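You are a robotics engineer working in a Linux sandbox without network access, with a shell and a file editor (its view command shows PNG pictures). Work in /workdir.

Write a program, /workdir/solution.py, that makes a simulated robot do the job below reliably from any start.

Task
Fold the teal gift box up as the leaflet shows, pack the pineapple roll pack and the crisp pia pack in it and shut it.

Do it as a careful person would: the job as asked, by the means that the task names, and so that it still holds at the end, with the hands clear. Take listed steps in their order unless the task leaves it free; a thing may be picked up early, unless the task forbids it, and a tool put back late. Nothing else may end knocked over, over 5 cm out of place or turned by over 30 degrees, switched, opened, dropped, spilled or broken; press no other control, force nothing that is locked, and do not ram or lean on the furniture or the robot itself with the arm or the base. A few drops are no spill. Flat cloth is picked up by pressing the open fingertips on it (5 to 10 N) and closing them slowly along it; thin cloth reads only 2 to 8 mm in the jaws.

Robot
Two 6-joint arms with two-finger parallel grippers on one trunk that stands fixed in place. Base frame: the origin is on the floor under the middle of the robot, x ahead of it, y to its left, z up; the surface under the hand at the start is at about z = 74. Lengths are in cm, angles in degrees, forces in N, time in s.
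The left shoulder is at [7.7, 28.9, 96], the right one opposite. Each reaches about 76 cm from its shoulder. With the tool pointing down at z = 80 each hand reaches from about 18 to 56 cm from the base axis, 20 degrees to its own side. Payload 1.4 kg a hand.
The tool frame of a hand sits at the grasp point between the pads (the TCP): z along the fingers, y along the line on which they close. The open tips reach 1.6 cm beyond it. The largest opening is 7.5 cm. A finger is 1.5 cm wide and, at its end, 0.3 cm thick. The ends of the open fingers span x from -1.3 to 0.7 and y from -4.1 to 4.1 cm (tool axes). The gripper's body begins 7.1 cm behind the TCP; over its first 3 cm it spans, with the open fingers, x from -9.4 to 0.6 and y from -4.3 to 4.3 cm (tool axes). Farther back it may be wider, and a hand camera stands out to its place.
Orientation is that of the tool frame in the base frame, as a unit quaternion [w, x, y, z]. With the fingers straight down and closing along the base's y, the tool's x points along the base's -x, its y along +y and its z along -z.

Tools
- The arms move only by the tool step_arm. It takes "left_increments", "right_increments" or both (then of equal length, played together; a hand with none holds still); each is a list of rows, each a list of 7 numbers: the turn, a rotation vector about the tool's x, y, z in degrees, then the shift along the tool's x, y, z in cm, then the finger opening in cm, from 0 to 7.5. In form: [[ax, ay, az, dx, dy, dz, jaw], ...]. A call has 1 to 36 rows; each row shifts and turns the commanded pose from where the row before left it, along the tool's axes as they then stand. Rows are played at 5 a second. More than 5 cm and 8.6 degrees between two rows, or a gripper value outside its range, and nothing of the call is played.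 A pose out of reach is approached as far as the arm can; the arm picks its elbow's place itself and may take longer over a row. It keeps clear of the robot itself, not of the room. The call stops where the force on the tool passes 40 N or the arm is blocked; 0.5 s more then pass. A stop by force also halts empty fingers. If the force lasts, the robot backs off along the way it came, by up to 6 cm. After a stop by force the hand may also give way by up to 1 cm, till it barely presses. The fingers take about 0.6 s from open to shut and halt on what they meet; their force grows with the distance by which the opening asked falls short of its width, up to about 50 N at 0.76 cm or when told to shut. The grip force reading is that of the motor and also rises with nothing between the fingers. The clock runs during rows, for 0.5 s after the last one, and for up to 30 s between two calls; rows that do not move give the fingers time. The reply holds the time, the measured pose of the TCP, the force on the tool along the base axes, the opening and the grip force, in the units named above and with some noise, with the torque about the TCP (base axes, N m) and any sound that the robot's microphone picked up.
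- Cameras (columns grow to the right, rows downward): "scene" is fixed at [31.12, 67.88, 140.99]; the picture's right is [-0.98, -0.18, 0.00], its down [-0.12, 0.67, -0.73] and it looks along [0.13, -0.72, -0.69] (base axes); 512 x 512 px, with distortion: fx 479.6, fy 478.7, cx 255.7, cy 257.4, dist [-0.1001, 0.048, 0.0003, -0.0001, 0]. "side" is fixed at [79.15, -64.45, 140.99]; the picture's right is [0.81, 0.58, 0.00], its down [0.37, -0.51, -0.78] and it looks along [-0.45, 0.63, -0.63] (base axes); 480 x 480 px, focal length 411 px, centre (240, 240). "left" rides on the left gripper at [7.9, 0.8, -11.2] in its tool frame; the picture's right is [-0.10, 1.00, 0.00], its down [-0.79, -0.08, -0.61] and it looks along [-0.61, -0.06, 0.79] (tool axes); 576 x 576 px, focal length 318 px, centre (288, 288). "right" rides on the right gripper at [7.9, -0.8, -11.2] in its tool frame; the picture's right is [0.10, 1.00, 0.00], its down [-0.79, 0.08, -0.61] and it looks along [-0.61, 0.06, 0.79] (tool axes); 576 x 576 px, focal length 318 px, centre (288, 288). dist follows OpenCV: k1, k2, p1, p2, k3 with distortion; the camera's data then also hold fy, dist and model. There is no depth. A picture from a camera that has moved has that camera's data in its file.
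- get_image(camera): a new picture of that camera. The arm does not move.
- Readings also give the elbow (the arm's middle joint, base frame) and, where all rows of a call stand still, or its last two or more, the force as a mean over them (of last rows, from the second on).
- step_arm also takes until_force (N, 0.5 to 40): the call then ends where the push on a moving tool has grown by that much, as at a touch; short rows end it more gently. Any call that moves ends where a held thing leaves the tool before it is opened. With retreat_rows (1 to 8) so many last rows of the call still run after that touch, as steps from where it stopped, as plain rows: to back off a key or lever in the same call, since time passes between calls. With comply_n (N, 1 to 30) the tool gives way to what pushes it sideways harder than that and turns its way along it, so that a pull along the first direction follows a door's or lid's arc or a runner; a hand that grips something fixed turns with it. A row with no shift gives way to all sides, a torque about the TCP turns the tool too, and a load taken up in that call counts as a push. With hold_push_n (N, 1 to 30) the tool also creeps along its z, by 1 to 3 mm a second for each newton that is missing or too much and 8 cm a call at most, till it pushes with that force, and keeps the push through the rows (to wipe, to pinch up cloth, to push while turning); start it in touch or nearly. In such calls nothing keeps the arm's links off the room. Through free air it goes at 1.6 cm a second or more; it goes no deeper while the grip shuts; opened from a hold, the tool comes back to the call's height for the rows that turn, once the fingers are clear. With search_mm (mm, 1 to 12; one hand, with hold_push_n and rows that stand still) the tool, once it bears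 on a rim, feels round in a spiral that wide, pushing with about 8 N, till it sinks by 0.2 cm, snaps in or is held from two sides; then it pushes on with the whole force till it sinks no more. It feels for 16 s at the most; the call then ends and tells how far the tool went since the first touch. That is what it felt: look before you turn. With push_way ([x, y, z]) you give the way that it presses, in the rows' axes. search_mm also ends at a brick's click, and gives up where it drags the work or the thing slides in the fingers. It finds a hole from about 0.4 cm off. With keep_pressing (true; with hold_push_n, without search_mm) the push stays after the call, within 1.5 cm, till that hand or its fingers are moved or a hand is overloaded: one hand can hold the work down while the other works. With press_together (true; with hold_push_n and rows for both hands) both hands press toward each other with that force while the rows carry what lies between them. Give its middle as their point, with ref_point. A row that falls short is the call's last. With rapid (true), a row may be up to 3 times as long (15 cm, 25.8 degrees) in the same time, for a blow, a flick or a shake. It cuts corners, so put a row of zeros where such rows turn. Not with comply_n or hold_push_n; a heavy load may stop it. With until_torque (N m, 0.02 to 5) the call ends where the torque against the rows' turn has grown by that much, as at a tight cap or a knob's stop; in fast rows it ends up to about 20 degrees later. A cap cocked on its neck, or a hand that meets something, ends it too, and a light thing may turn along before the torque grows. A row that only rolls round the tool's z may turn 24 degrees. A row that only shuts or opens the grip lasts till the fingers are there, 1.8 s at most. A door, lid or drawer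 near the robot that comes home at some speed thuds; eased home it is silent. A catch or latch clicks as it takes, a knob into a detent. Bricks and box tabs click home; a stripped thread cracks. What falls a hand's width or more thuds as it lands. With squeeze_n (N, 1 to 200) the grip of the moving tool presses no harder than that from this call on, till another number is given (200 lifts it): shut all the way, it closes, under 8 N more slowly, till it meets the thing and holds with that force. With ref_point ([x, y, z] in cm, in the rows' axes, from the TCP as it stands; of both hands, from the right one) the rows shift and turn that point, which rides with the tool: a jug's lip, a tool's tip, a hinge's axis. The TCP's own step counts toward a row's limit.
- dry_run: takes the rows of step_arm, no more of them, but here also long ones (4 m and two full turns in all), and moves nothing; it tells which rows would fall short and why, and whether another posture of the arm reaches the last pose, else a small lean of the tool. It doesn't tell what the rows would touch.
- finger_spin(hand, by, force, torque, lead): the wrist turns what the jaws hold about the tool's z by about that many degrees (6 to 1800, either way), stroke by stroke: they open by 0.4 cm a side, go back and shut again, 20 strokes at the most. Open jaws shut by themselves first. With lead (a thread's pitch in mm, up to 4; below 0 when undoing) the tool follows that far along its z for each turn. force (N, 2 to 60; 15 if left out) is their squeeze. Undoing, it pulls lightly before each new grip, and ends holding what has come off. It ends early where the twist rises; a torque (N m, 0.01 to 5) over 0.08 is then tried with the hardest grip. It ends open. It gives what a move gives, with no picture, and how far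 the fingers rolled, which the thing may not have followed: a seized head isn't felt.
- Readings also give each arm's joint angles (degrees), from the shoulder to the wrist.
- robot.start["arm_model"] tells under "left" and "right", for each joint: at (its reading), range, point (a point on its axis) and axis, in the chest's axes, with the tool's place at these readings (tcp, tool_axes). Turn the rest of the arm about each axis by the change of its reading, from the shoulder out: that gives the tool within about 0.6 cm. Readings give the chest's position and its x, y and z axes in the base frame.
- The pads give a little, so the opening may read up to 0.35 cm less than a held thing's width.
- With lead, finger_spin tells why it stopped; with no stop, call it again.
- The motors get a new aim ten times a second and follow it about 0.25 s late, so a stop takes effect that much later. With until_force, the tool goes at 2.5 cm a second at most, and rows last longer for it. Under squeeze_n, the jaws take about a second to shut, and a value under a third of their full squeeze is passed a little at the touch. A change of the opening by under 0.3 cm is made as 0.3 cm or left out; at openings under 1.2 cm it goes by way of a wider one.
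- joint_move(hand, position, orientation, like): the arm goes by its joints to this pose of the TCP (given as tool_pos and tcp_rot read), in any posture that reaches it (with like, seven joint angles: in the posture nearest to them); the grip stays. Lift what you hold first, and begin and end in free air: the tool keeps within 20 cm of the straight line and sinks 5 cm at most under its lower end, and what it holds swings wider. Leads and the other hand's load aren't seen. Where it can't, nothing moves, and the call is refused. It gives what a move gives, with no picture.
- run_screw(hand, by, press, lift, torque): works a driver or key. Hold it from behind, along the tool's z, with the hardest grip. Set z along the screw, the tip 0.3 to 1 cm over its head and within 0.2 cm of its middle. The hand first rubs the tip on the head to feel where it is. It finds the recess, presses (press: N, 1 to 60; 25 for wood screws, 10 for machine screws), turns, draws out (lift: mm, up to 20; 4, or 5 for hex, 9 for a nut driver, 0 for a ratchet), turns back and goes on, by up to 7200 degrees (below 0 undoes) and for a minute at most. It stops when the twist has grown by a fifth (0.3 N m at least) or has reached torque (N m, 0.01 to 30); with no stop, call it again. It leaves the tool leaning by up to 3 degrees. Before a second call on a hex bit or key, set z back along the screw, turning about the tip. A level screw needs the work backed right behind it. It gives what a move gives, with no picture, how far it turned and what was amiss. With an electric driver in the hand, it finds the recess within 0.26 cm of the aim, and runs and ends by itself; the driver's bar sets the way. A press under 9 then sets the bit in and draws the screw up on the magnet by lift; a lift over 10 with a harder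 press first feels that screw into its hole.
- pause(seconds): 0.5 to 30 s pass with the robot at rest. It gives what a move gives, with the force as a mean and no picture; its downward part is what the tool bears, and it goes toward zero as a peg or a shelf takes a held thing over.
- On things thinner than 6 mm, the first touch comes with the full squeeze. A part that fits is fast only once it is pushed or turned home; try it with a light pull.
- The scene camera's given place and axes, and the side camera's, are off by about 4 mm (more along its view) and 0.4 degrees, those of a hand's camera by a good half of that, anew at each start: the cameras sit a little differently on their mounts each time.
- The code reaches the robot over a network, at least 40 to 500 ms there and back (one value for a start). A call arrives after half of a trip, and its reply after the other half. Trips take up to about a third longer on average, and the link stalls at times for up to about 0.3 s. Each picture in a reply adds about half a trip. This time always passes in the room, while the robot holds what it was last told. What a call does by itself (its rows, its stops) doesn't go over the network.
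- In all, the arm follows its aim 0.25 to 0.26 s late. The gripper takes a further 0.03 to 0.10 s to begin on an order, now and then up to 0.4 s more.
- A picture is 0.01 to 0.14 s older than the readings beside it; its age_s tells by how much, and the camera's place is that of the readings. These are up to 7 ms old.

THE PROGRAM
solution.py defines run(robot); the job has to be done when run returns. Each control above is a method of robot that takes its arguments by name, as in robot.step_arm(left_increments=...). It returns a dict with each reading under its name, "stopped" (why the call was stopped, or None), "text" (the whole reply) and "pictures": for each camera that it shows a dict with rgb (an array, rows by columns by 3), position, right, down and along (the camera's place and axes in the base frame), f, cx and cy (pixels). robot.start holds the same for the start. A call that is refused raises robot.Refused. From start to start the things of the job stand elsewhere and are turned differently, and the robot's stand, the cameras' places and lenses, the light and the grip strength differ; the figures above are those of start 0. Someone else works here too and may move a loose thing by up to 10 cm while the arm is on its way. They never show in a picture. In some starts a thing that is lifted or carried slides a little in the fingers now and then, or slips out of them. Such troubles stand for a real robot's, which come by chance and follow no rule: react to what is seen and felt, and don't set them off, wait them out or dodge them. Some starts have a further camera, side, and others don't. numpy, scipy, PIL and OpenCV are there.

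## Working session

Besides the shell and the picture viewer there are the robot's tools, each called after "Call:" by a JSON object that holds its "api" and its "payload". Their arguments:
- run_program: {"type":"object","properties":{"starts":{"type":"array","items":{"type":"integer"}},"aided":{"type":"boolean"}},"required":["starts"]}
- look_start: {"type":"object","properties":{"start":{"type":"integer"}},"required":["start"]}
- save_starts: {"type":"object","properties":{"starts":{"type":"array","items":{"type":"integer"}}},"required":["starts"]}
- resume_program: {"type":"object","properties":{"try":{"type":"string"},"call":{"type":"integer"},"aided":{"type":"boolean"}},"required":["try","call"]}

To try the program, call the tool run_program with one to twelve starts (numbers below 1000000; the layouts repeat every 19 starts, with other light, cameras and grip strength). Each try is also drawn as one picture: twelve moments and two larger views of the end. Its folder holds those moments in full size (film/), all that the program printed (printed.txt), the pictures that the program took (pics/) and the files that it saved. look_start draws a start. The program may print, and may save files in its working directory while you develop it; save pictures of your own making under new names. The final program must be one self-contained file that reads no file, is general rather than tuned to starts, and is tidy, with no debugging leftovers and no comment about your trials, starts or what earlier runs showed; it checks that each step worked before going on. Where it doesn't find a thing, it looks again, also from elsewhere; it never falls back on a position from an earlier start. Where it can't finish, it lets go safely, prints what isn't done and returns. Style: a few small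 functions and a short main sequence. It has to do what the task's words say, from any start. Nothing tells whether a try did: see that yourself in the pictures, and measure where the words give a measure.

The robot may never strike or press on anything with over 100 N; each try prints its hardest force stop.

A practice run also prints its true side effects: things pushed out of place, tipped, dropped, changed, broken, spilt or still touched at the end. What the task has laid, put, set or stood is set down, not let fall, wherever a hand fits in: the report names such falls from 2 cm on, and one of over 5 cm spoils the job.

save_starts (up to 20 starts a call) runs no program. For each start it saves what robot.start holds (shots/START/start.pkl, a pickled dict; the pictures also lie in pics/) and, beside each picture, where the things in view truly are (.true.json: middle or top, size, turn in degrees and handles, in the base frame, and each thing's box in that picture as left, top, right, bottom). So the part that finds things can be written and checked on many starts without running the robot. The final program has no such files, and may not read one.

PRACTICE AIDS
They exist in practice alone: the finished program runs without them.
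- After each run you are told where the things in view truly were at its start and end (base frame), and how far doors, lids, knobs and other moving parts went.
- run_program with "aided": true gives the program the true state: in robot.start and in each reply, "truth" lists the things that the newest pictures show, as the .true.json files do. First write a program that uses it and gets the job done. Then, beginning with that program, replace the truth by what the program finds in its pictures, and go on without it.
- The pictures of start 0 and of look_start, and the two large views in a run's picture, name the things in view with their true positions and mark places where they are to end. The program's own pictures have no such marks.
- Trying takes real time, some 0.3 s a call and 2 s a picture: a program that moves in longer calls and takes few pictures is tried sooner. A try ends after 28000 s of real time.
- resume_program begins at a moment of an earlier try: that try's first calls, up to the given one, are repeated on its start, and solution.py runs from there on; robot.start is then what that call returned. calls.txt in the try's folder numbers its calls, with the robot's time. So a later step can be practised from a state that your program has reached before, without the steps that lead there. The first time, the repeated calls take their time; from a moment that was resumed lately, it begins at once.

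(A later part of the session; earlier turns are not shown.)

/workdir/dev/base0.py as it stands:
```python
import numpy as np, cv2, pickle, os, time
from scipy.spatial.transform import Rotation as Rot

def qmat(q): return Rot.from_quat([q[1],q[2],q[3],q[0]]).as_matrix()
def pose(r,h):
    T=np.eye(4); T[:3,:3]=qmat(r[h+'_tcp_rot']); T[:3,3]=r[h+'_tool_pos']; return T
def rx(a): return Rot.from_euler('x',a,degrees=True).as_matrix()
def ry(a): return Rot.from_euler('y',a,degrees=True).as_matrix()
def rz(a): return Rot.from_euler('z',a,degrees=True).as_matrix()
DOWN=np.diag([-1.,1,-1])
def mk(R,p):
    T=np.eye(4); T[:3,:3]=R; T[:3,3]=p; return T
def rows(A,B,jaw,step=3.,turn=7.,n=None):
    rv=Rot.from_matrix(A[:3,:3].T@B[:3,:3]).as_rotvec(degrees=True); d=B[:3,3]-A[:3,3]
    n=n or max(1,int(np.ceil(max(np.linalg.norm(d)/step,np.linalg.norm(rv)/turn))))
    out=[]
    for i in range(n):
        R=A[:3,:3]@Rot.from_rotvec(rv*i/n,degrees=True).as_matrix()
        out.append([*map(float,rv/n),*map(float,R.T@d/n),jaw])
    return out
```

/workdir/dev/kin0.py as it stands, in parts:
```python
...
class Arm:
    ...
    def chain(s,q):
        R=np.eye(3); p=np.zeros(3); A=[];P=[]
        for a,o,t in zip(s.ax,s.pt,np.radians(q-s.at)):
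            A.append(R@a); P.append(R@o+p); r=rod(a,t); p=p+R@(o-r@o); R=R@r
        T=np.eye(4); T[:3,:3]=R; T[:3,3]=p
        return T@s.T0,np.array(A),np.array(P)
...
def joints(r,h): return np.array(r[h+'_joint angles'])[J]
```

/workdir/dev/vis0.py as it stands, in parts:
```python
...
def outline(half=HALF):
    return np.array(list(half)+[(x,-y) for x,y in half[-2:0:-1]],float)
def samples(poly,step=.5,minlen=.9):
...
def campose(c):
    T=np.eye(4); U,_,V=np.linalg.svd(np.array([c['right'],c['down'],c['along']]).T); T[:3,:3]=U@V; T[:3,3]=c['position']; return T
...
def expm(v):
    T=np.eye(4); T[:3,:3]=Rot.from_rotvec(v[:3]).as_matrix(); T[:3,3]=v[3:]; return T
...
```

```bash
cd /workdir; sed -n '1,19p' runs/003_start0/printed.txt | cut -c1-130 | cut -d'q' -f2; cat > dev/t3.py <<'E'
import sys,json,pickle; sys.path.insert(0,'/workdir/dev')
from vis0 import *; from base0 import *; from kin0 import *
from scipy.optimize import least_squares
np.set_printoptions(precision=2,suppress=True,linewidth=200)
st,out=pickle.load(open(sys.argv[1],'rb'))
for h in ('left','right'):
    A=Arm(st,h); D=[o for o in out if o[0]==h]
    print(h,'X',D[0][4].round(3).tolist(),np.std([o[4] for o in D],0).max())
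    for _,Tc,r,Tt,X,n in D:
        q=joints(r,h); M=pose(r,h); F=A.fk(q); qt,_=A.ik(Tt,q); qc,_=A.ik(Tc,q)
        print(n,q.round(0),'true-q',qt-q,'cmd-q',(qc-q).round(1),'dp',Tt[:3,3]-M[:3,3],'fk',np.linalg.norm(F[:3,3]-M[:3,3]).round(2))
E
python3 dev/t3.py dev/cal0.pkl
```

```text
 [ 0.5  1.2 -0.9 -0.5 -0.   2.4] [2.8, -0.5, 1.6] None False
 [ 0.5  0.   1.5 -0.9  0.4  2.6] [-1.5, 0.4, -2.0] None False
 [-0.4 -1.   1.1  0.5 -1.5 -1.6] [-2.7, 2.6, -1.3] None False
 [ 0.2  0.9 -0.7  0.8  0.4  1.2] [1.0, -2.9, 0.9] None False
 [-0.4 -0.6 -0.7  1.4 -0.9 -1.2] [1.2, 1.0, 1.4] None False
 [ 0.4 -1.3  1.6 -2.3  0.6  1.9] [-3.7, 2.5, -1.5] None False
 [-0.1 -1.2  1.4 -2.  -2.  -3.3] [-1.2, 4.3, -0.1] None False
 [ 0.6  0.9 -0.6  2.3  3.7  3.8] [2.5, -1.3, -1.2] None False
 [ 0.6 -1.   1.5  0.8  2.1 -1.2] [-3.1, 1.2, 0.9] None False
 [-0.3 -2.8  2.8 -7.3 -2.2 -0.9] [-2.3, 2.2, 0.3] None False
 [-0.4  1.5 -1.1 -0.8 -0.5 -3. ] [3.7, -4.1, -0.1] None False
 [-0.9 -4.   3.9 -1.9 -4.7 -2.4] [-1.2, 5.0, -0.2] None True
 [-0.8 -0.6 -0.5  3.3 -0.6  1.7] [0.7, -4.1, -0.4] None False
 [-1.9 -2.2  1.6 -1.4 -3.9 -3.9] [-0.9, 2.1, -0.8] None False
 [-1.2 -0.3 -0.7  4.4 -0.8  3.9] [1.7, -2.4, -0.3] None False
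 [-0.9 -1.   0.9 -2.1 -0.8  2.3] [-2.1, 1.4, -0.6] None False
 [-1.4 -1.3 -0.7  2.2 -3.7 -3. ] [0.8, 0.0, 1.4] None False
 [-1.7  0.1  1.9 -1.3 -4.2 -2.4] [-1.1, 1.6, -2.9] None False
 [-0.8 -0.8  1.4 -2.2 -0.6  2.6] [-5.0, 1.1, -0.2] None False
left X [[-0.095, -0.787, -0.61, 8.017], [0.996, -0.076, -0.056, 0.613], [-0.002, -0.613, 0.79, -11.138], [0.0, 0.0, 0.0, 1.0]] 0.11633588656210472
233 [ 52.  26.  96.  47. 106.  49.] true-q [ 1.69 -3.02  4.87 -6.68 -1.51  2.06] cmd-q [ 0.4  1.  -1.1 -0.5  1.5  1.6] dp [-0.93 -1.57  0.03] fk 0.04
169 [ 46.   3. 126.  19.  90. -25.] true-q [ 3.03 -3.43  4.   -6.03  0.62  2.7 ] cmd-q [-0.2 -0.9  0.7 -0.8 -0.4 -1.2] dp [-1.09 -1.61  0.74] fk 0.02
215 [ 48.   6. 128.  10. 103.   7.] true-q [ 2.31 -3.42  4.43 -6.21  0.19  2.02] cmd-q [ 0.4  0.6  0.7 -1.4  0.9  1.2] dp [-1.05 -1.21  0.77] fk 0.06
146 [ 39.  32.  78.  62.  78. -54.] true-q [ 1.06 -4.82  7.61 -8.86 -1.66  1.44] cmd-q [-0.4  1.3 -1.6  2.3 -0.6 -1.9] dp [-0.57 -1.3   0.07] fk 0.04
202 [ 62.  31.  92.  41. 121.  31.] true-q [ 1.73 -2.06  3.83 -5.5  -1.25  2.62] cmd-q [ 0.1  1.2 -1.4  2.   2.   3.3] dp [-1.24 -1.49 -0.21] fk 0.04
213 [ 34.  14. 137. -12.  85. -29.] true-q [ 1.88 -4.    5.8  -7.47  0.77  2.  ] cmd-q [-0.6 -0.9  0.6 -2.3 -3.7 -3.8] dp [-1.04 -0.71  1.17] fk 0.02
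191 [ 30.  17. 135. -13.  75. -28.] true-q [ 1.54 -3.96  6.13 -8.35  0.04  0.99] cmd-q [-0.6  1.  -1.5 -0.8 -2.1  1.2] dp [-0.98 -0.77  1.33] fk 0.05
122 [ 52.  56.  48.  56. 102. -24.] true-q [  1.16  -5.16  10.61 -10.97  -0.91   1.76] cmd-q [ 0.3  2.8 -2.8  7.3  2.2  0.9] dp [-0.71 -1.51 -0.12] fk 0.05
249 [ 57.  34.  78.  64. 110.  62.] true-q [ 1.72 -2.55  4.6  -6.49 -1.67  2.38] cmd-q [ 0.4 -1.5  1.1  0.8  0.5  3. ] dp [-1.03 -1.82 -0.26] fk 0.02
242 [ 66.  51.  68.  64. 130.  73.] true-q [ 1.39 -1.5   3.6  -5.24 -2.28  2.98] cmd-q [ 0.9  4.  -3.9  1.9  4.7  2.4] dp [-1.25 -1.57 -0.79] fk 0.02
201 [ 55.  17. 119.  14. 105.  34.] true-q [ 2.36 -2.75  3.81 -5.75 -0.08  2.28] cmd-q [ 0.8  0.6  0.5 -3.3  0.6 -1.7] dp [-1.2  -1.46  0.76] fk 0.01
221 [ 61.  16. 112.  30. 113.  70.] true-q [ 2.17 -2.06  3.17 -5.63 -0.91  2.02] cmd-q [ 1.9  2.2 -1.6  1.4  3.9  3.9] dp [-1.26 -1.63  0.46] fk 0.08
210 [ 45.  12. 128.   6. 100.  27.] true-q [ 2.26 -3.54  4.77 -6.4   0.24  2.39] cmd-q [ 1.2  0.3  0.7 -4.4  0.8 -3.9] dp [-1.03 -1.18  0.87] fk 0.05
133 [ 28.  43.  75.  54.  55. -58.] true-q [  0.68  -5.08   8.99 -10.58  -1.45   1.55] cmd-q [ 0.9  1.  -0.9  2.1  0.8 -2.3] dp [-0.3  -1.    0.31] fk 0.04
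109 [32. 42. 83. 33. 66. 14.] true-q [  0.9   -4.88   8.58 -10.13  -0.72   1.12] cmd-q [ 1.4  1.3  0.7 -2.2  3.7  3. ] dp [-0.63 -0.8   0.68] fk 0.03
159 [46. 34. 85. 41. 98. 57.] true-q [ 1.66 -3.82  6.32 -7.77 -0.86  1.83] cmd-q [ 1.7 -0.1 -1.9  1.3  4.2  2.4] dp [-0.99 -1.45  0.57] fk 0.04
152 [ 21.  59.  52.  72.  58. -35.] true-q [ -0.03  -5.88  12.02 -12.75  -1.86   1.07] cmd-q [ 0.8  0.8 -1.4  2.2  0.6 -2.6] dp [ 0.35 -0.73 -0.55] fk 0.03
109 [37. 46. 75. 38. 78. 23.] true-q [ 0.92 -4.05  7.37 -8.7  -1.12  0.61] cmd-q [ 1.3 -1.2  0.3 -2.3  4.7  3.4] dp [-0.56 -1.09  0.58] fk 0.06
178 [ 26.  19. 112.  28.  65. -48.] true-q [ 0.99 -4.83  6.76 -8.6  -1.07  2.03] cmd-q [ 1.2 -1.4  1.3 -0.6  1.2 -2.8] dp [-0.59 -0.9   0.75] fk 0.05
144 [38. 59. 45. 77. 92. 39.] true-q [  0.52  -4.9   10.22 -10.97  -1.79   1.27] cmd-q [ 1.1  2.1 -2.6  2.8  2.7  3.7] dp [ 0.16 -1.47 -0.68] fk 0.06
148 [ 30.  20. 107.  30.  65. -53.] true-q [ 1.4  -4.63  6.49 -8.49 -0.47  2.04] cmd-q [ 1.2 -1.2  1.2 -2.3  0.7 -2.7] dp [-0.66 -1.08  0.83] fk 0.07
142 [ 40.  24. 121.  -5.  84. -20.] true-q [ 1.74 -3.07  5.08 -7.37 -0.05  1.01] cmd-q [ 1.5  2.1  0.5 -4.5  4.7  2.2] dp [-0.97 -1.03  1.1 ] fk 0.04
right X [[0.1, -0.786, -0.61, 7.787], [0.995, 0.08, 0.059, -0.852], [0.002, -0.613, 0.79, -11.174], [0.0, 0.0, 0.0, 1.0]] 0.10017611958219244
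140 [ 45.  41.  87.  47. 109.  -2.] true-q [-1.87  0.77 -0.57  1.74 -1.07  1.67] cmd-q [ 0.3  1.5 -1.7  0.1  1.4 -1. ] dp [ 0.09 -1.15 -0.41] fk 0.05
149 [ 32.  40.  88.  36.  81. -38.] true-q [-1.29  0.97 -0.6   2.   -0.54  2.36] cmd-q [-0.4  0.2 -1.1  0.2 -2.4 -2.5] dp [-0.43 -1.03 -0.57] fk 0.08
149 [ 57.  59.  55.  64. 135.  64.] true-q [-1.36  0.01  1.4  -0.4  -0.66  1.16] cmd-q [ 0.2  1.9 -2.3  3.1  1.5  2.5] dp [ 0.44 -1.04 -0.71] fk 0.01
151 [ 34.  34.  99.  25.  82. -44.] true-q [-1.4   0.9  -0.07  1.37 -0.56  2.47] cmd-q [-0.3 -0.1 -1.1  2.  -1.7 -3.1] dp [-0.31 -1.1  -0.77] fk 0.06
236 [ 50.  40.  65.  79. 108.  30.] true-q [-1.63  0.93 -0.47  0.96 -0.36  1.59] cmd-q [ 0.5  1.3 -1.   2.6  1.   3.1] dp [ 0.52 -0.8  -0.36] fk 0.04
196 [ 33.  36.  80.  57.  82. -30.] true-q [-1.39  0.86 -0.23  1.58 -0.59  2.28] cmd-q [-0.2  0.7 -1.1 -0.2 -1.9 -3.2] dp [-0.3  -1.   -0.48] fk 0.05
228 [ 35.   6. 128.  21.  89.  46.] true-q [-1.78  1.83 -1.33  2.16 -1.16  1.35] cmd-q [ 0.5 -1.2  0.9 -1.5  1.2  2.8] dp [ 0.13 -0.64 -0.55] fk 0.07
145 [ 44.  23. 106.  23. 104.  19.] true-q [-1.45  0.59  0.26  1.39 -1.08  2.49] cmd-q [ 0.4  1.2 -1.5  1.   1.4 -2.4] dp [-0.17 -0.94 -0.76] fk 0.02
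130 [ 42.  22. 130. -14.  74. -35.] true-q [-1.69  1.39 -0.89  2.67 -1.13  2.06] cmd-q [-0.4  1.1  0.8 -1.6 -2.  -2.6] dp [-0.06 -1.13 -1.07] fk 0.05
200 [ 21.  15. 137.  -4.  62. -31.] true-q [-1.37  2.09 -1.4   1.93 -1.04  1.68] cmd-q [-0.5 -1.1  0.7  2.  -1.9  0.7] dp [-0.11 -0.55 -0.74] fk 0.03
204 [ 23.  45.  59.  76.  68. -45.] true-q [-1.52  0.9  -0.53  0.83 -0.7   2.38] cmd-q [ 0.6  2.2 -2.5  5.8  1.5 -1.1] dp [ 0.05 -0.86 -0.28] fk 0.03
235 [ 22.   6. 138.  -0.  78.   8.] true-q [-1.52  1.89 -1.23  2.39 -1.5   1.68] cmd-q [ 0.7 -1.4  1.1 -3.9  1.7  2.5] dp [-0.25 -0.51 -0.74] fk 0.04
210 [ 25.  19. 111.  27.  68. -44.] true-q [-1.81  1.25 -0.5   1.54 -1.17  2.13] cmd-q [ 0.4  1.3 -1.6  2.5 -0.7 -2.6] dp [-0.22 -0.98 -0.69] fk 0.05
135 [ 45.  54.  55.  61. 100. -32.] true-q [-1.25  0.88 -0.65  1.38 -0.49  2.25] cmd-q [ 0.3  1.7 -2.   4.5  2.6  1.3] dp [ 0.04 -0.99 -0.53] fk 0.05
131 [ 39.  39.  90.  37.  87. -37.] true-q [-1.53  0.79 -0.08  1.75 -0.74  1.8 ] cmd-q [-0.3 -1.7  1.1 -2.3 -1.6 -1.2] dp [-0.3  -1.3  -0.63] fk 0.03
164 [ 45.  13. 135. -10. 100.  30.] true-q [-1.78  0.95  0.24  1.22 -1.6   1.42] cmd-q [ 0.6 -1.3  1.  -1.9  1.7  2.4] dp [-0.1  -0.99 -1.01] fk 0.01
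201 [ 31.  24.  96.  42.  79. -45.] true-q [-1.51  0.78  0.11  0.91 -0.94  2.23] cmd-q [-0.4  1.3 -1.5  2.7 -0.3 -2.9] dp [-0.27 -0.89 -0.68] fk 0.06
226 [ 19.  18. 101.  49.  71. -54.] true-q [-1.32  1.49 -0.66  1.34 -0.76  2.19] cmd-q [-0.5 -1.1  0.8  1.2 -2.1 -1.7] dp [-0.3  -0.63 -0.66] fk 0.06
171 [ 35.  32.  98.  34.  84. -40.] true-q [-1.89  0.75  0.04  1.37 -1.11  1.62] cmd-q [ 0.3  1.  -0.8 -1.1  0.9  0.8] dp [-0.23 -1.23 -0.61] fk 0.06
135 [37. 54. 54. 62. 95. -8.] true-q [-1.22  0.42 -0.1   1.4  -0.57  2.06] cmd-q [ 0.5  1.7 -1.6  3.6  1.2  2.5] dp [-0.13 -0.96 -0.36] fk 0.03
237 [ 31.   8. 128.  18.  83.   6.] true-q [-1.45  1.9  -1.3   2.64 -0.98  1.51] cmd-q [-0.5 -1.4  1.4 -4.  -1.8  1.1] dp [-0.29 -0.69 -0.62] fk 0.04
119 [ 26.  43.  87.  41.  55. -29.] true-q [-0.77  1.37 -1.75  2.87 -0.28  2.44] cmd-q [-0.2  1.  -1.1  1.1 -0.9 -1.1] dp [-0.27 -0.53 -0.14] fk 0.04
```

```bash
cd /workdir; cat > dev/t4.py <<'E'
import sys,json,pickle; sys.path.insert(0,'/workdir/dev')
from vis0 import *; from base0 import *; from kin0 import *
from scipy.optimize import least_squares
np.set_printoptions(precision=2,suppress=True,linewidth=200)
st,out=pickle.load(open(sys.argv[1],'rb'))
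for h in ('left','right'):
    A=Arm(st,h); D=[o for o in out if o[0]==h]
    Xm=np.mean([o[4] for o in D],0); U,_,V=np.linalg.svd(Xm[:3,:3]); Xm[:3,:3]=U@V
    rec=[]
    for _,Tc,r,Tt,X,n in D:
        M=pose(r,h)@X@np.linalg.inv(Xm); Tt=Tt@X@np.linalg.inv(Xm); q,_=A.ik(M,joints(r,h)); qc,_=A.ik(Tc,q)
        F,ax,pt=A.chain(q); W=np.r_[r[h+'_contact_force'],r[h+'_wrist_torque']]
        tau=np.cross(ax,(F[:3,3]-pt)/100)@W[:3]+ax@W[3:]
        g=np.zeros(6); ms=[(2,(pt[1]+pt[2])/2,1.5),(3,(pt[2]+pt[3])/2,1.),(4,pt[3],.45),(5,pt[4],.4),(6,(pt[5]*.7+F[:3,3]*.3),.8)]
        for k,c,m in ms:
            for j in range(k): g[j]+=np.cross((c-pt[j])/100,[0,0,-9.8*m])@ax[j]
        rec.append((q,Tt,tau,g,qc-q))
    if h=='right':
        t=np.array([r[2] for r in rec]); d=np.radians([r[4] for r in rec]); print('kp',-(t*d).sum(0)/(d*d).sum(0),'res deg',np.degrees((d-t*((t*d).sum(0)/(t*t).sum(0))).std(0)))
    def model(x,q,tau,g):
        Tb=expm(np.r_[np.radians(x[6:9]),x[9:12]]); c=mk(np.eye(3),A.pt[0])
        return c@Tb@np.linalg.inv(c)@A.fk(q+x[:6]+x[18:24]*g+x[24:30]*np.tanh(tau/np.array([.4,.8,.8,.1,.1,.1])))@expm(np.r_[np.radians(x[12:15]),x[15:18]])
    for name,idx in [('dq',range(6)),('dq+g',[*range(6),19,20,21,22]),('dq+tool t',[*range(6),15,16,17]),('dq+base t',[*range(6),9,10,11]),('dq+base',range(12)),('dq+tool',[*range(6),*range(12,18)]),('all',range(18)),('all+g',[*range(18),19,20,21,22]),('all+g+b',range(30))]:
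        idx=list(idx)
        def res(y):
            x=np.zeros(30); x[idx]=y; o=[]
            for q,Tt,tau,g,_ in rec:
                T=model(x,q,tau,g); o+=[*(T[:3,3]-Tt[:3,3]),*(.25*Rot.from_matrix(T[:3,:3]@Tt[:3,:3].T).as_rotvec(degrees=True))]
            return np.r_[o,y*.03]
        s=least_squares(res,np.zeros(len(idx))); e=s.fun[:-len(idx)].reshape(-1,6)
        print(h,name,e.std(0)*[1,1,1,4,4,4],s.x)
E
python3 dev/t4.py dev/cal0.pkl
```

```text
left dq [0.16 0.41 0.4  0.52 0.71 0.39] [ 1.22 -3.13  5.38 -7.5  -1.39  1.33]
left dq+g [0.12 0.32 0.15 1.03 0.43 0.42] [ 1.21 -5.66  6.45 -7.37 -1.44  1.35  0.23 -0.17  0.02  4.21]
left dq+tool t [0.18 0.35 0.33 0.48 0.69 0.38] [ 1.13 -2.01  4.64 -7.75 -1.4   1.2   0.16 -0.1  -0.6 ]
left dq+base t [0.16 0.1  0.13 0.18 0.2  0.33] [-0.95 -0.21  1.9  -7.2  -2.07 -0.49 -2.21 -0.16  0.4 ]
left dq+base [0.15 0.1  0.13 0.19 0.2  0.34] [-0.43 -0.42  1.91 -7.2  -2.34 -0.21  0.47 -0.14  0.43 -2.13 -0.07  0.42]
left dq+tool [0.18 0.33 0.32 0.61 0.46 0.36] [ 0.94 -1.85  4.48 -7.59 -2.16  0.52 -1.12 -0.37 -0.51  0.14 -0.1  -0.64]
left all [0.14 0.1  0.11 0.19 0.23 0.31] [-0.32  0.    1.66 -7.12 -2.42 -0.04  0.12 -0.39  0.32 -2.07  0.16  0.18 -0.36  0.2   0.04 -0.09 -0.02 -0.07]
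left all+g [0.12 0.1  0.09 0.2  0.27 0.32] [-0.38 -1.92  1.99 -6.6  -2.53 -0.07  0.23 -0.42  0.38 -2.03  0.01 -0.23 -0.33  0.13  0.07 -0.04  0.    0.06  0.11 -0.1   0.95  0.45]
left all+g+b [0.11 0.11 0.08 0.18 0.25 0.3 ] [-0.41 -2.25  1.99 -6.42 -2.51 -0.09  0.31 -0.31  0.41 -2.01 -0.06 -0.31 -0.3   0.1   0.09 -0.04  0.    0.03 -0.    0.11 -0.08  0.84  0.32  2.41 -0.03 -0.02  0.16 -0.21 -0.01  0.09]
kp [ 25.63 -19.16  58.44 -16.44  -0.39   1.89] res deg [0.33 0.84 0.38 1.56 1.34 1.54]
right dq [0.16 0.15 0.15 0.31 0.45 0.34] [-1.4   0.97 -0.31  1.52 -0.69  2.08]
right dq+g [0.15 0.14 0.07 0.34 0.26 0.33] [-1.43  1.9  -1.56  1.32 -0.77  2.03 -0.08  0.19  0.82 -0.62]
right dq+tool t [0.16 0.15 0.14 0.31 0.43 0.33] [-1.31  0.86 -0.2   1.52 -0.69  2.19 -0.03 -0.09  0.03]
right dq+base t [0.14 0.12 0.08 0.33 0.36 0.31] [-0.45 -0.13  0.87  1.48 -0.58  2.97  0.82 -0.31 -0.23]
right dq+base [0.14 0.12 0.08 0.33 0.36 0.3 ] [-0.22 -0.2   0.9   1.49 -0.66  3.01 -0.11 -0.03 -0.22  0.84 -0.32 -0.24]
right dq+tool [0.16 0.15 0.14 0.33 0.44 0.32] [-1.27  0.74 -0.05  1.34 -0.53  1.12 -0.26  0.16  1.12 -0.01  0.01  0.06]
right all [0.14 0.11 0.06 0.34 0.31 0.31] [-0.06 -0.06  1.1   1.36 -0.81  1.62  0.15 -0.11 -0.06  1.2  -0.45 -0.16  0.45  0.06  1.61  0.16  0.18 -0.  ]
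right all+g [0.12 0.11 0.06 0.26 0.28 0.32] [-0.04  0.26 -0.55  1.18 -0.75  1.62  0.3  -0.28 -0.05  1.11 -0.52  0.    0.42  0.01  1.6   0.21  0.17  0.24  0.    0.23  1.11  0.73]
right all+g+b [0.11 0.11 0.06 0.25 0.27 0.26] [-0.05  0.63 -0.61  1.01 -0.74  1.57  0.56 -0.58 -0.05  1.1  -0.51  0.04  0.42  0.1   1.56  0.24  0.17  0.24  0.    0.02  0.24  1.13  0.99  1.88  0.02 -0.14  0.    0.    0.02  0.32]
```

```bash
cd /workdir
cat > dev/mot.py <<'E'
import sys; sys.path.insert(0,'/workdir/dev')
from base0 import *; from kin0 import *; from vis0 import *
np.set_printoptions(precision=2,suppress=True,linewidth=200)
CAL0={'left':[-0.95,-0.21,1.9,-7.2,-2.07,-0.49,-2.21,-0.16,0.4],'right':[-0.45,-0.13,0.87,1.48,-0.58,2.97,0.82,-0.31,-0.23]}
def interp(A,B,n):
    rv=Rot.from_matrix(A[:3,:3].T@B[:3,:3]).as_rotvec()
    return [mk(A[:3,:3]@Rot.from_rotvec(rv*i/n).as_matrix(),A[:3,3]+(B[:3,3]-A[:3,3])*i/n) for i in range(1,n+1)]
def dist(A,B): return np.linalg.norm(A[:3,3]-B[:3,3]),np.degrees(Rot.from_matrix(A[:3,:3].T@B[:3,:3]).magnitude())
class Hand:
    def __init__(s,st,h,model):
        s.h=h; s.arm=Arm(model,h); s.cal=np.array(CAL0[h]); s.cmd=pose(st,h); s.jaw=7.5
        s.fr=np.array([.45,1.15,1.05,1.6,1.5,1.8]); s.read(st); s.qc=s.q.copy(); s.want=s.true(); s.ff=np.zeros(6)
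    def read(s,r): s.q=s.arm.ik(pose(r,s.h),joints(r,s.h))[0]; s.r=r
    def true(s,q=None):
        T=s.arm.fk((s.q if q is None else q)+s.cal[:6]); T[:3,3]+=s.cal[6:]; return T
    def solve(s,T,q):
        T=T.copy(); T[:3,3]-=s.cal[6:]; q,e=s.arm.ik(T,q+s.cal[:6]); return q-s.cal[:6],e
class Bot:
    def __init__(s,robot,model=None):
        s.robot=robot; s.r=robot.start; model=model or robot.start
        s.H={h:Hand(s.r,h,model) for h in ('left','right')}; s.L,s.R=s.H['left'],s.H['right']; s.log=[]; s.out=open('log.txt','a')
    def note(s,*a): print(*a,file=s.out,flush=True)
    def play(s,cmds,**kw):
        """cmds: {h:[(qc,jaw)...]}"""
        rowsd={}
        n=max(len(v) for v in cmds.values()); seq={h:[] for h in cmds}
        for i in range(n):
            tg={h:(s.H[h].arm.fk(v[min(i,len(v)-1)][0]),v[min(i,len(v)-1)][1]) for h,v in cmds.items()}
            k=max(int(max(d/4.8,a/8.3))+1 for d,a in (dist(s.H[h].cmd,tg[h][0]) for h in cmds))
            for h in cmds: seq[h]+=rows(s.H[h].cmd,tg[h][0],float(tg[h][1]),n=k); s.H[h].cmd=tg[h][0]
        for h,v in cmds.items(): s.H[h].qc=v[-1][0]; s.H[h].jaw=v[-1][1]
        N=len(next(iter(seq.values())))
        for i in range(0,N,36):
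            s.r=s.robot.step_arm(**{h+'_increments':v[i:i+36] for h,v in seq.items()},**kw)
            for H in s.H.values(): H.read(s.r)
            if s.r['stopped'] or 'short' in s.r['text']:
                m=[l for l in s.r['text'].split('\n') if 'short' in l or 'stop' in l]; print('!!',s.r['stopped'],m); s.note('!!',s.r['stopped'],m)
                for h in cmds: H=s.H[h]; H.cmd=pose(s.r,h); H.qc=H.q.copy()
                return False
            snd=[l for l in s.r['text'].split('\n') if 'sound' in l or 'click' in l or 'heard' in l]
            if snd: print(snd); s.note(snd)
        for h in cmds:
            H=s.H[h]; s.log.append((h,H.qc.copy(),H.q.copy(),np.r_[s.r[h+'_contact_force'],s.r[h+'_wrist_torque']]))
        return True
    def plan(s,H,path,jaw,step,turn,force=None):
        out=[]; q=H.q.copy(); A=H.want; j0=H.jaw
        for B in path:
            j=jaw
            if isinstance(B,tuple): B,j=B
            j=j0 if j is None else j
            d,a=dist(A,B); n=int(max(d/step,a/turn))+1
            for i,T in enumerate(interp(A,B,n)):
                q2,e=H.solve(T,q)
                if e>.3: print('unreachable',H.h,T[:3,3],e,q2)
                H.ff=np.clip(H.ff+(q2-q)*8,-H.fr,H.fr); q=q2
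                out.append((q+H.ff,j))
            A=B; j0=j
        H.want=A; H.qd=q
        return out
    def go(s,left=None,right=None,jaw=None,step=2.5,turn=6,fix=0,**kw):
        c={h:s.plan(s.H[h],p if isinstance(p,list) else [p],jaw,step,turn) for h,p in (('left',left),('right',right)) if p is not None}
        ok=s.play(c,**kw)
        for i in range(fix):
            c2={}
            for h in c:
                H=s.H[h]; e=H.qd-H.q; d,a=dist(H.true(),H.want); s.note(' fix',h,e,round(d,2),round(a,1))
                if d>.12 or a>1.2:
                    m=np.abs(e)>np.array([.08,.08,.08,.2,.2,.4])
                    H.ff=np.where(m,np.where(np.sign(e)==np.sign(H.qc-H.q),np.sign(e)*np.maximum(np.abs(H.qc-H.q),H.fr*.8),H.fr*np.sign(e)*.9),H.ff*.5)
                    c2[h]=[(H.qd+H.ff,H.jaw)]
            if not c2: break
            s.play(c2)
        for h in c:
            H=s.H[h]; s.note(h,'want',H.want[:3,3],'err',H.true()[:3,3]-H.want[:3,3],'%.1f'%dist(H.true(),H.want)[1],'F',s.r[h+'_contact_force'],'w',s.r[h+'_width'],'t',s.r['clock'])
        return ok
    def look(s,cam):
        r=s.robot.get_image(camera=cam); s.truth=r.get('truth'); return r['pictures'][cam]
E
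cat > solution.py <<'E'
import sys; sys.path.insert(0,'/workdir/dev')
from mot import *
def run(robot):
    b=Bot(robot); out=[]
    b.go(left=mk(rz(-45)@DOWN,[30,25,95]),fix=3)
    X=np.array([[-0.095,-0.787,-0.61,8.017],[0.996,-0.076,-0.056,0.613],[-0.002,-0.613,0.79,-11.138],[0,0,0,1]])
    TL=mk(rz(-90)@ry(-15)@DOWN,[32,14,99])
    b.go(left=TL,fix=3)
    for jaw in (7.5,0):
      for yaw,tilt,roll in [(0,0,0),(-40,0,0),(45,0,0),(90,0,0),(135,0,0),(90,-50,0),(90,-50,90),(90,-50,-90),(90,-75,0),(90,-75,45),(90,-75,90)]:
        R=rz(yaw)@ry(tilt)@DOWN@rz(roll)
        p=np.array([32,-7,88])+R@[4,0,7]+[0,-3,0]*np.array(tilt<0)
        b.go(right=mk(R,p),jaw=jaw,fix=3)
        c=b.look('left'); out.append((jaw,b.r['right_width'],b.L.true(),pose(b.r,'left'),b.R.true(),c))
    pickle.dump((out,b.log),open('log.pkl','wb'))
E
```

```text
(no output)
```

Call:
{"api": "run_program", "payload": {"starts": [0]}}

```text
start 0: the program ran to its end; ended at 127 s after 117 calls; force stops 0; side effects: none; picture: runs/004_start0/film.png
truly, at the start (base frame, cm): teal gift box middle [40.6, -2.6, 74.1], turned -77.0 degrees; pineapple roll pack middle [43.1, 26.3, 74.9], turned -55.0 degrees; teal gift box inside top [41.0, -2.5, 74.3], turned -77.0 degrees; crisp pia pack middle [38.5, -33.0, 74.9], turned 35.0 degrees; teal gift box right front ear middle [34.4, -14.9, 74.1], turned to -0.0 degrees (shut 90.0, open 0.0); teal gift box left front ear middle [29.7, 5.8, 74.1], turned to -0.0 degrees (shut 90.0, open 0.0); teal gift box left wall top middle [37.3, 11.8, 74.1], turned to 0.0 degrees (shut 90.0, open 0.0); teal gift box right outer wall middle [43.1, -13.7, 74.1], turned to -0.0 degrees (shut 90.0, open 0.0); teal gift box left outer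 wall middle [38.1, 8.5, 74.1], turned to -0.0 degrees (shut 90.0, open 0.0); teal gift box left inner wall middle [36.6, 15.0, 74.1], turned to 0.0 degrees (shut 90.0, open 0.0); teal gift box right wall top middle [43.9, -17.0, 74.1], turned to 0.0 degrees (shut 90.0, open 0.0); teal gift box right inner wall middle [44.6, -20.3, 74.1], turned to 0.0 degrees (shut 90.0, open 0.0); teal gift box front wall middle [31.9, -4.6, 74.1], turned to 0.0 degrees (shut 90.0, open 0.0); teal gift box right back ear middle [51.6, -11.0, 74.1], turned to 0.0 degrees (shut 90.0, open 0.0); teal gift box left back ear middle [46.9, 9.7, 74.1], turned to 0.0 degrees (shut 90.0, open 0.0); teal gift box back wall middle [49.4, -0.6, 74.1], turned to -0.0 degrees (shut 90.0, open 0.0)
truly, at the end (base frame, cm): teal gift box middle [40.6, -2.6, 74.1], turned -77.0 degrees; pineapple roll pack middle [43.1, 26.3, 74.9], turned -55.0 degrees; teal gift box inside top [41.0, -2.5, 74.3], turned -77.0 degrees; crisp pia pack middle [38.5, -33.0, 74.9], turned 35.0 degrees; teal gift box front wall middle [31.9, -4.6, 74.1], turned to 0.0 degrees (shut 90.0, open 0.0); teal gift box left front ear middle [29.7, 5.8, 74.1], turned to -0.0 degrees (shut 90.0, open 0.0); teal gift box right front ear middle [34.4, -14.9, 74.1], turned to -0.0 degrees (shut 90.0, open 0.0); teal gift box left outer wall middle [38.1, 8.5, 74.1], turned to -0.0 degrees (shut 90.0, open 0.0); teal gift box left wall top middle [37.3, 11.8, 74.1], turned to 0.0 degrees (shut 90.0, open 0.0); teal gift box right outer wall middle [43.1, -13.7, 74.1], turned to -0.0 degrees (shut 90.0, open 0.0); teal gift box left inner wall middle [36.6, 15.0, 74.1], turned to 0.0 degrees (shut 90.0, open 0.0); teal gift box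 right wall top middle [43.9, -17.0, 74.1], turned to 0.0 degrees (shut 90.0, open 0.0); teal gift box back wall middle [49.4, -0.6, 74.1], turned to -0.0 degrees (shut 90.0, open 0.0); teal gift box left back ear middle [46.9, 9.7, 74.1], turned to 0.0 degrees (shut 90.0, open 0.0); teal gift box right inner wall middle [44.6, -20.3, 74.1], turned to 0.0 degrees (shut 90.0, open 0.0); teal gift box right back ear middle [51.6, -11.0, 74.1], turned to 0.0 degrees (shut 90.0, open 0.0)
truly, parts that move: teal gift box right front ear turns from 90 (shut) to 0 (open) degrees: -0 at the start, -0 to -0 on the way, -0 at the end; teal gift box left front ear turns from 90 (shut) to 0 (open) degrees: -0 at the start, -0 to -0 on the way, -0 at the end; teal gift box left wall top turns from 90 (shut) to 0 (open) degrees: 0 at the start, 0 to 0 on the way, 0 at the end; teal gift box right outer wall turns from 90 (shut) to 0 (open) degrees: -0 at the start, -0 to -0 on the way, -0 at the end; teal gift box left outer wall turns from 90 (shut) to 0 (open) degrees: -0 at the start, -0 to -0 on the way, -0 at the end; teal gift box left inner wall turns from 90 (shut) to 0 (open) degrees: 0 at the start, 0 to 0 on the way, 0 at the end; teal gift box right wall top turns from 90 (shut) to 0 (open) degrees: 0 at the start, 0 to 0 on the way, 0 at the end; teal gift box right inner wall turns from 90 (shut) to 0 (open) degrees: 0 at the start, 0 to 0 on the way, 0 at the end
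t hand out of reach, approached as far as the arm can: row 1 (row 1: joint 6 at its end (1 is at the shoulder); short by 2.0 cm and 2.0 degrees)']
!! None ['right hand out of reach, approached as far as the arm can: row 1 (row 1: joint 6 at its end (1 is at the shoulder); short by 2.3 cm and 2.0 degrees)']
!! None ['right hand out of reach, approached as far as the arm can: row 1 (row 1: joint 6 at its end (1 is at the shoulder); short by 1.5 cm and 2.0 degrees)']
unreachable right [35.75 -4.61 83.43] 4.723445436731992 [  28.13   16.47  140.33   -7.89   46.15 -120.97]
unreachable right [35.5  -4.59 83.35] 3.29968806632739 [  27.83   16.81  139.88   -7.62   44.27 -120.97]
unreachable right [35.25 -4.57 83.28] 1.8273104426144184 [  27.54   17.15  139.61   -7.74   42.41 -120.97]
!! None ['right hand out of reach, approached as far as the arm can: row 1 (row 1: joint 6 at its end (1 is at the shoulder); short by 1.0 cm and 3.0 degrees)']
unreachable right [35.2  -4.64 83.5 ] 0.6563905059077477 [  30.15   14.23  140.34   -7.36   48.88 -120.97]
unreachable right [35.47 -4.64 83.5 ] 2.4761263447505675 [  29.57   14.87  140.54   -7.76   48.58 -120.97]
unreachable right [35.73 -4.64 83.5 ] 4.293294072952279 [  28.99   15.51  140.73   -8.15   48.3  -120.97]
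unreachable right [36.   -4.64 83.5 ] 6.10797641019211 [  28.43   16.14  140.92   -8.55   48.03 -120.97]
!! None ['right hand out of reach, approached as far as the arm can: row 27 (row 27: joint 6 at its end (1 is at the shoulder); short by 0.4 cm and 4.0 degrees)']
!! None ['right hand out of reach, approached as far as the arm can: row 1 (row 1: joint 6 at its end (1 is at the shoulder); short by 2.1 cm and 3.0 degrees)']
!! None ['right hand out of reach, approached as far as the arm can: row 1 (row 1: joint 6 at its end (1 is at the shoulder); short by 2.1 cm and 3.0 degrees)']
!! None ['right hand out of reach, approached as far as the arm can: row 1 (row 1: joint 6 at its end (1 is at the shoulder); short by 2.1 cm and 3.0 degrees)']
unreachable right [35.75 -4.61 83.43] 4.723445436731956 [  28.13   16.47  140.33   -7.89   46.15 -120.97]
unreachable right [35.5  -4.59 83.35] 3.2996880663273855 [  27.83   16.81  139.88   -7.62   44.27 -120.97]
unreachable right [35.25 -4.57 83.28] 1.8273104426144333 [  27.54   17.15  139.61   -7.74   42.41 -120.97]
!! None ['right hand out of reach, approached as far as the arm can: row 1 (row 1: joint 6 at its end (1 is at the shoulder); short by 1.0 cm and 2.0 degrees)']
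```

```bash
cd /workdir; head -36 runs/004_start0/log.txt | cut -c1-150; python3 - <<'E'
import pickle,cv2,numpy as np
out,log=pickle.load(open('runs/004_start0/log.pkl','rb'))
ims=[cv2.resize(cv2.rotate(o[5]['rgb'][:380,88:488,::-1].copy(),cv2.ROTATE_180),(400,380)) for o in out]
sel=[0,1,2,3,4,5,7,8,11,13,14,16,18,19,20]
ims=[(255*(ims[i]/255)**.6).astype(np.uint8) for i in sel]
cv2.imwrite('/tmp/a.png',np.vstack([np.hstack(ims[i*5:i*5+5]) for i in range(3)]))
E
```

```text
 fix left [ 0.08  0.05 -0.09 -0.95 -0.81 -1.3 ] 0.53 1.9
 fix left [-0.15  0.01 -0.    0.18  0.32  2.16] 0.17 2.3
 fix left [ 0.17  0.14 -0.18  0.85 -0.21 -0.06] 0.3 0.9
left want [30. 25. 95.] err [-0.2  -0.18 -0.03] 0.9 F [-2.6, 0.7, -0.7] w 7.51 t 4.4
 fix left [ 0.08 -0.44 -0.07 -0.67  0.62  0.07] 0.42 1.3
 fix left [ 0.11 -0.27 -0.22 -0.01 -0.12  1.18] 0.28 1.1
 fix left [-0.07  0.09 -0.18  0.33 -0.59 -0.37] 0.13 0.7
left want [32. 14. 99.] err [-0.22 -0.11  0.05] 1.0 F [-2.8, 1.3, -1.5] w 7.51 t 9.1
 fix right [ 0.04 -0.05 -0.41 -0.21 -0.78 -0.61] 0.44 1.2
 fix right [ 0.03 -0.03  0.2   1.13  0.27  0.41] 0.58 1.4
 fix right [-0.02  0.03 -0.   -0.4  -0.28 -0.56] 0.14 0.7
right want [28. -7. 81.] err [ 0.01  0.01 -0.03] 0.4 F [0.8, 0.6, 0.3] w 7.51 t 13.5
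 fix right [-0.1  -0.05 -0.62  0.72  0.28  0.6 ] 0.32 0.8
 fix right [ 0.31 -0.05 -0.41 -0.29 -0.45 -1.52] 0.45 2.0
 fix right [ 0.02 -0.03  0.02  0.57  0.3   0.25] 0.24 0.7
right want [28.94 -4.43 81.  ] err [-0.03 -0.14  0.03] 1.0 F [-1.2, -0.6, -0.2] w 7.51 t 18.0
 fix right [-0.03 -0.39  0.12  0.62  0.67  0.37] 0.37 0.9
 fix right [-0.07  0.34 -0.47 -0.71 -0.73  1.07] 0.59 1.6
 fix right [-0.02  0.18  0.04  0.1   0.18 -0.53] 0.18 0.6
right want [29.17 -9.83 81.  ] err [ 0.15  0.32 -0.14] 0.9 F [-2.0, -2.2, 1.0] w 7.51 t 24.1
 fix right [ 0.05  0.05 -0.52  0.73 -1.02 -0.65] 0.32 1.3
 fix right [ 0.05  0.09 -0.4  -0.4   0.34  1.58] 0.34 1.7
 fix right [ 0.04  0.02  0.04  0.52 -0.31 -0.28] 0.25 0.7
right want [ 32. -11.  81.] err [-0.17  0.11  0.04] 1.2 F [-0.8, 0.2, -0.3] w 7.51 t 28.6
 fix right [-0.07 -0.21 -0.26  0.89 -0.96  0.07] 0.31 1.1
 fix right [-0.02  0.07 -0.26 -0.5   0.3   0.97] 0.32 1.2
 fix right [-0.01 -0.    0.13  0.3  -0.2  -0.39] 0.2 0.6
right want [34.83 -9.83 81.  ] err [-0.36 -0.05 -0.14] 0.9 F [1.6, 1.5, -0.9] w 7.51 t 33.5
 fix right [ 0.    0.09 -0.3  -1.51 -0.21  0.27] 0.77 1.6
 fix right [-0.01 -0.03 -0.04  1.8   0.82 -1.1 ] 0.63 1.5
 fix right [-0.03 -0.12  0.22 -0.21  0.2   0.64] 0.09 0.6
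right want [32.   -7.21 80.44] err [0.04 0.07 0.02] 0.6 F [-2.2, 0.1, 0.2] w 7.51 t 38.0
 fix right [-0.09 -0.25 -0.46  0.64  0.47  0.32] 0.31 0.6
 fix right [-0.03 -0.08 -0.27 -0.23 -0.28 -1.08] 0.26 1.6
 fix right [-0.1   0.01  0.04  0.7  -0.12  0.15] 0.23 0.9
right want [28.   -4.64 83.5 ] err [-0.19  0.    0.01] 0.7 F [-1.0, 0.7, -2.2] w 7.51 t 44.1
```

View /tmp/a.png

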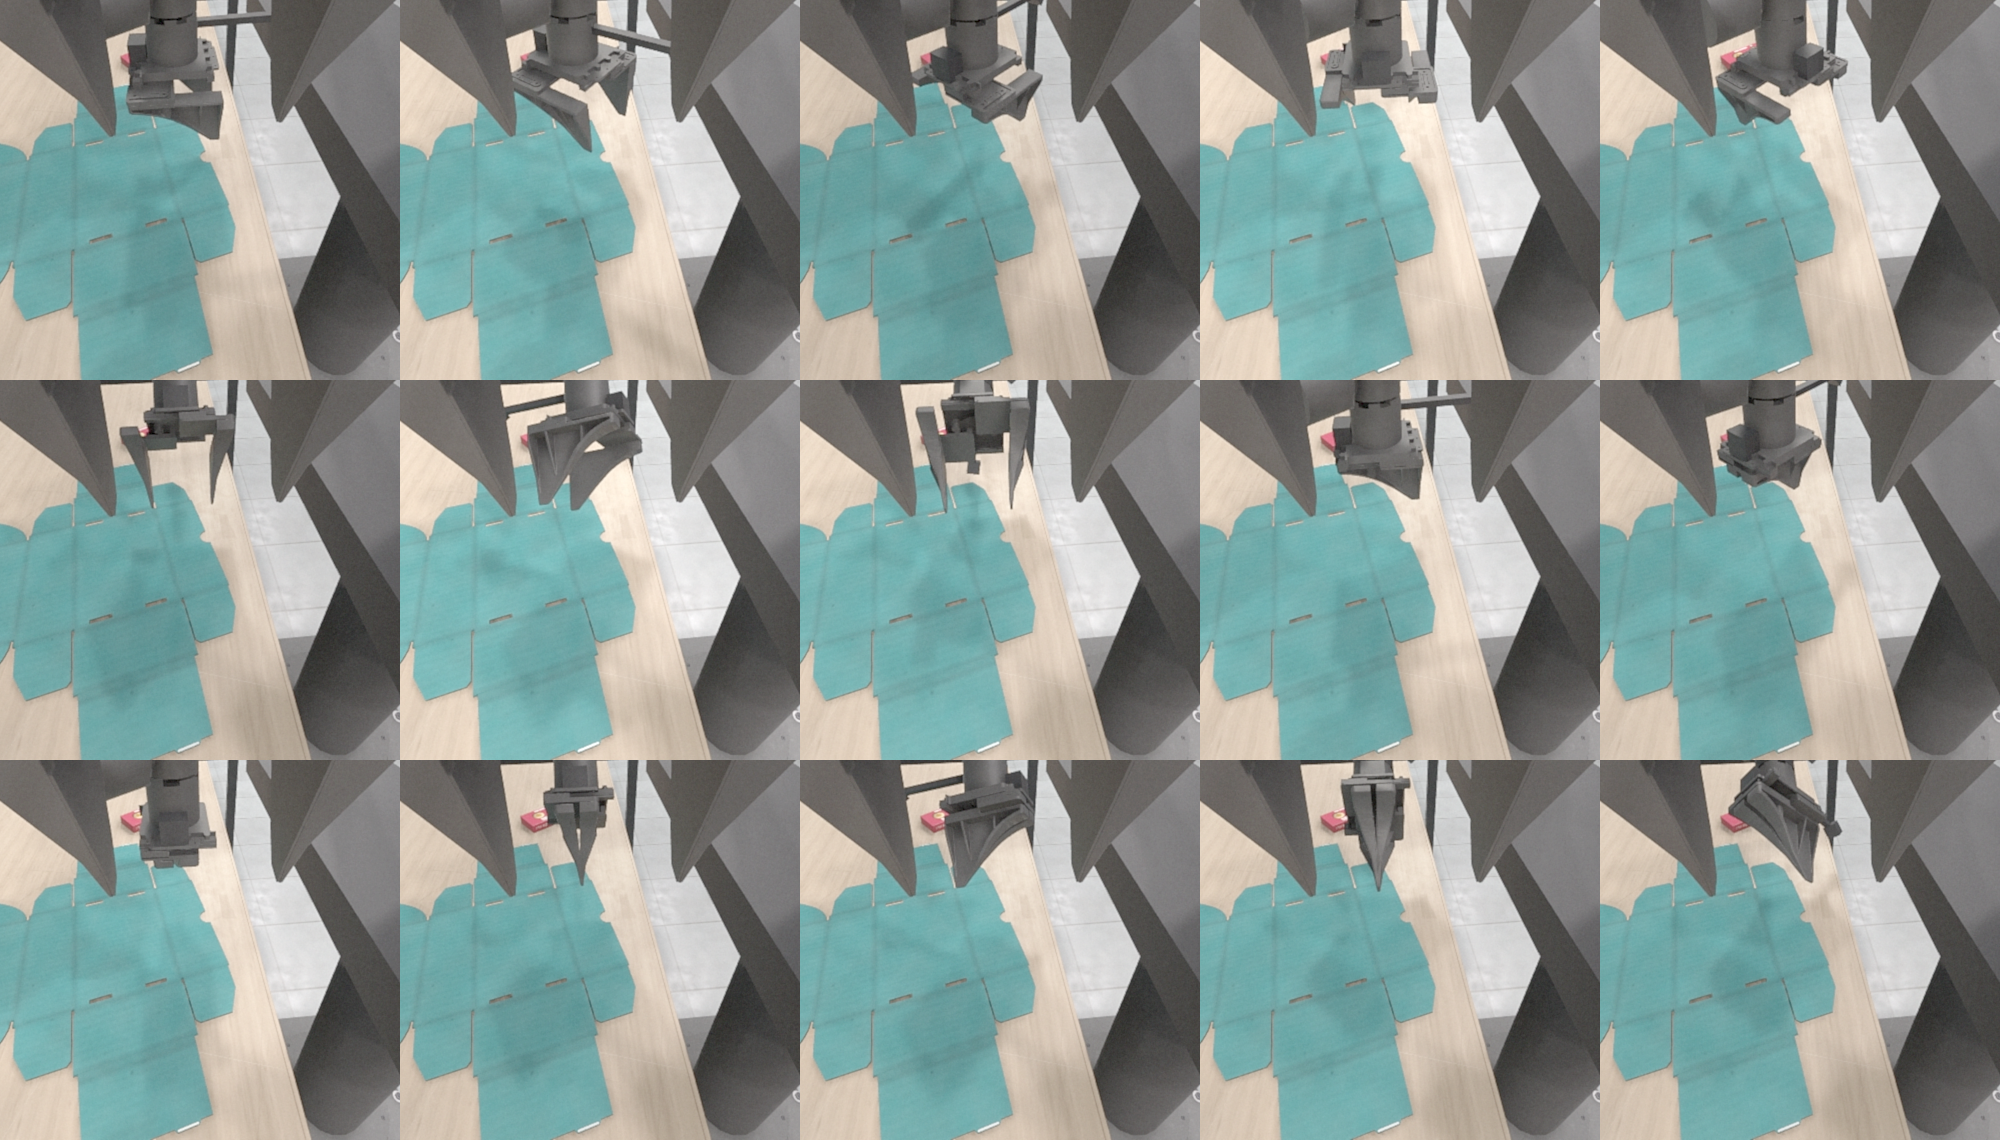

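```bash
cd /workdir; cat > dev/t5.py <<'E'
import sys; sys.path.insert(0,'/workdir/dev')
from mot import *
out,log=pickle.load(open('runs/004_start0/log.pkl','rb'))
poly=outline(); P,N,I=samples(poly); P3=np.c_[P,0*P[:,0]+.15]; N3=np.c_[N,0*P[:,0]]
B=mk(rz(13),[40.6,-2.6,74]); tiles=[]
g=np.stack(np.meshgrid(np.arange(-12,12,.1),np.arange(-7,7,.1),np.arange(-15,3,.1),indexing='ij'),-1).astype(np.float32)
for jaw in (7.5,0):
    cnt=np.zeros(g.shape[:3],np.uint8)
    for j,w,TL,ML,TR,c in out:
        if j!=jaw: continue
        C=TL@np.linalg.inv(ML)@campose(c); T,n,_,_=fit(c,np.linalg.inv(C)@B,P3,N3,sched=(8,4,3)); C=B@np.linalg.inv(T)
        uv=np.round(pix(c,app((np.linalg.inv(C)@TR).astype(np.float32),g))).astype(np.int32).clip(0,575)
        im=c['rgb'].astype(int); bg=(im.max(2)>105)|(im[...,1]-im[...,0]>25); bg=cv2.erode(bg.astype(np.uint8),np.ones((2,2)))
        cnt+=bg[uv[...,1],uv[...,0]]
    V=cnt<2
    for ax,(a0,a1) in ((1,(-12,12)),(0,(-7,7))):
        im=cv2.resize((255-np.minimum(V.sum(ax).T*8+60*V.any(ax).T,255)).astype(np.uint8),None,fx=2.5,fy=2.5,interpolation=0); im=cv2.cvtColor(im,cv2.COLOR_GRAY2BGR)
        for x in range(a0,a1,2): cv2.line(im,((x-a0)*25,0),((x-a0)*25,450),(0,0,255)); cv2.putText(im,str(x),((x-a0)*25+2,445),0,.4,(255,0,0))
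        for z in range(-14,3,2): cv2.line(im,(0,(z+15)*25),(600,(z+15)*25),(0,0,255)); cv2.putText(im,str(z),(2,(z+15)*25-2),0,.4,(255,0,0))
        tiles.append(im)
cv2.imwrite('/tmp/a.png',np.hstack(tiles))
st=pickle.load(open('shots/0/start.pkl','rb')); A=Arm(st,'right')
t=[];d=[]
for h,qc,q,W in log[:45]:
    if h!='right': continue
    F,ax,pt=A.chain(q); t.append(np.cross(ax,(F[:3,3]-pt)/100)@W[:3]+ax@W[3:]); d.append(np.radians(qc-q))
t=np.array(t);d=np.array(d)
for j in range(6):
    p=np.polyfit(d[:,j],t[:,j],1); print(j,p,np.std(t[:,j]-np.polyval(p,d[:,j])),np.std(t[:,j]),np.degrees(np.percentile(d[:,j],[2,15,85,98])))
E
python3 dev/t5.py
```

```text
0 [-13.36   0.05] 0.2455734983453972 0.2661727859001934 [-0.55 -0.32  0.67  0.99]
1 [-7.18  0.1 ] 0.4286312481525163 0.4503384268010415 [-2.66 -1.84  0.55  1.13]
2 [-48.95  -0.17] 0.3804609102587826 0.789415292459842 [-1.39 -1.22  0.67  1.01]
3 [1.94 0.  ] 0.49088895505913416 0.4940524056972719 [-2.48 -1.16  1.27  3.54]
4 [-0.58  0.03] 0.16718803103377838 0.1676074689894022 [-1.53 -1.05  1.77  2.26]
5 [ 0.83 -0.01] 0.08705031866946397 0.08940685864322694 [-2.52 -1.4   1.28  2.74]
```

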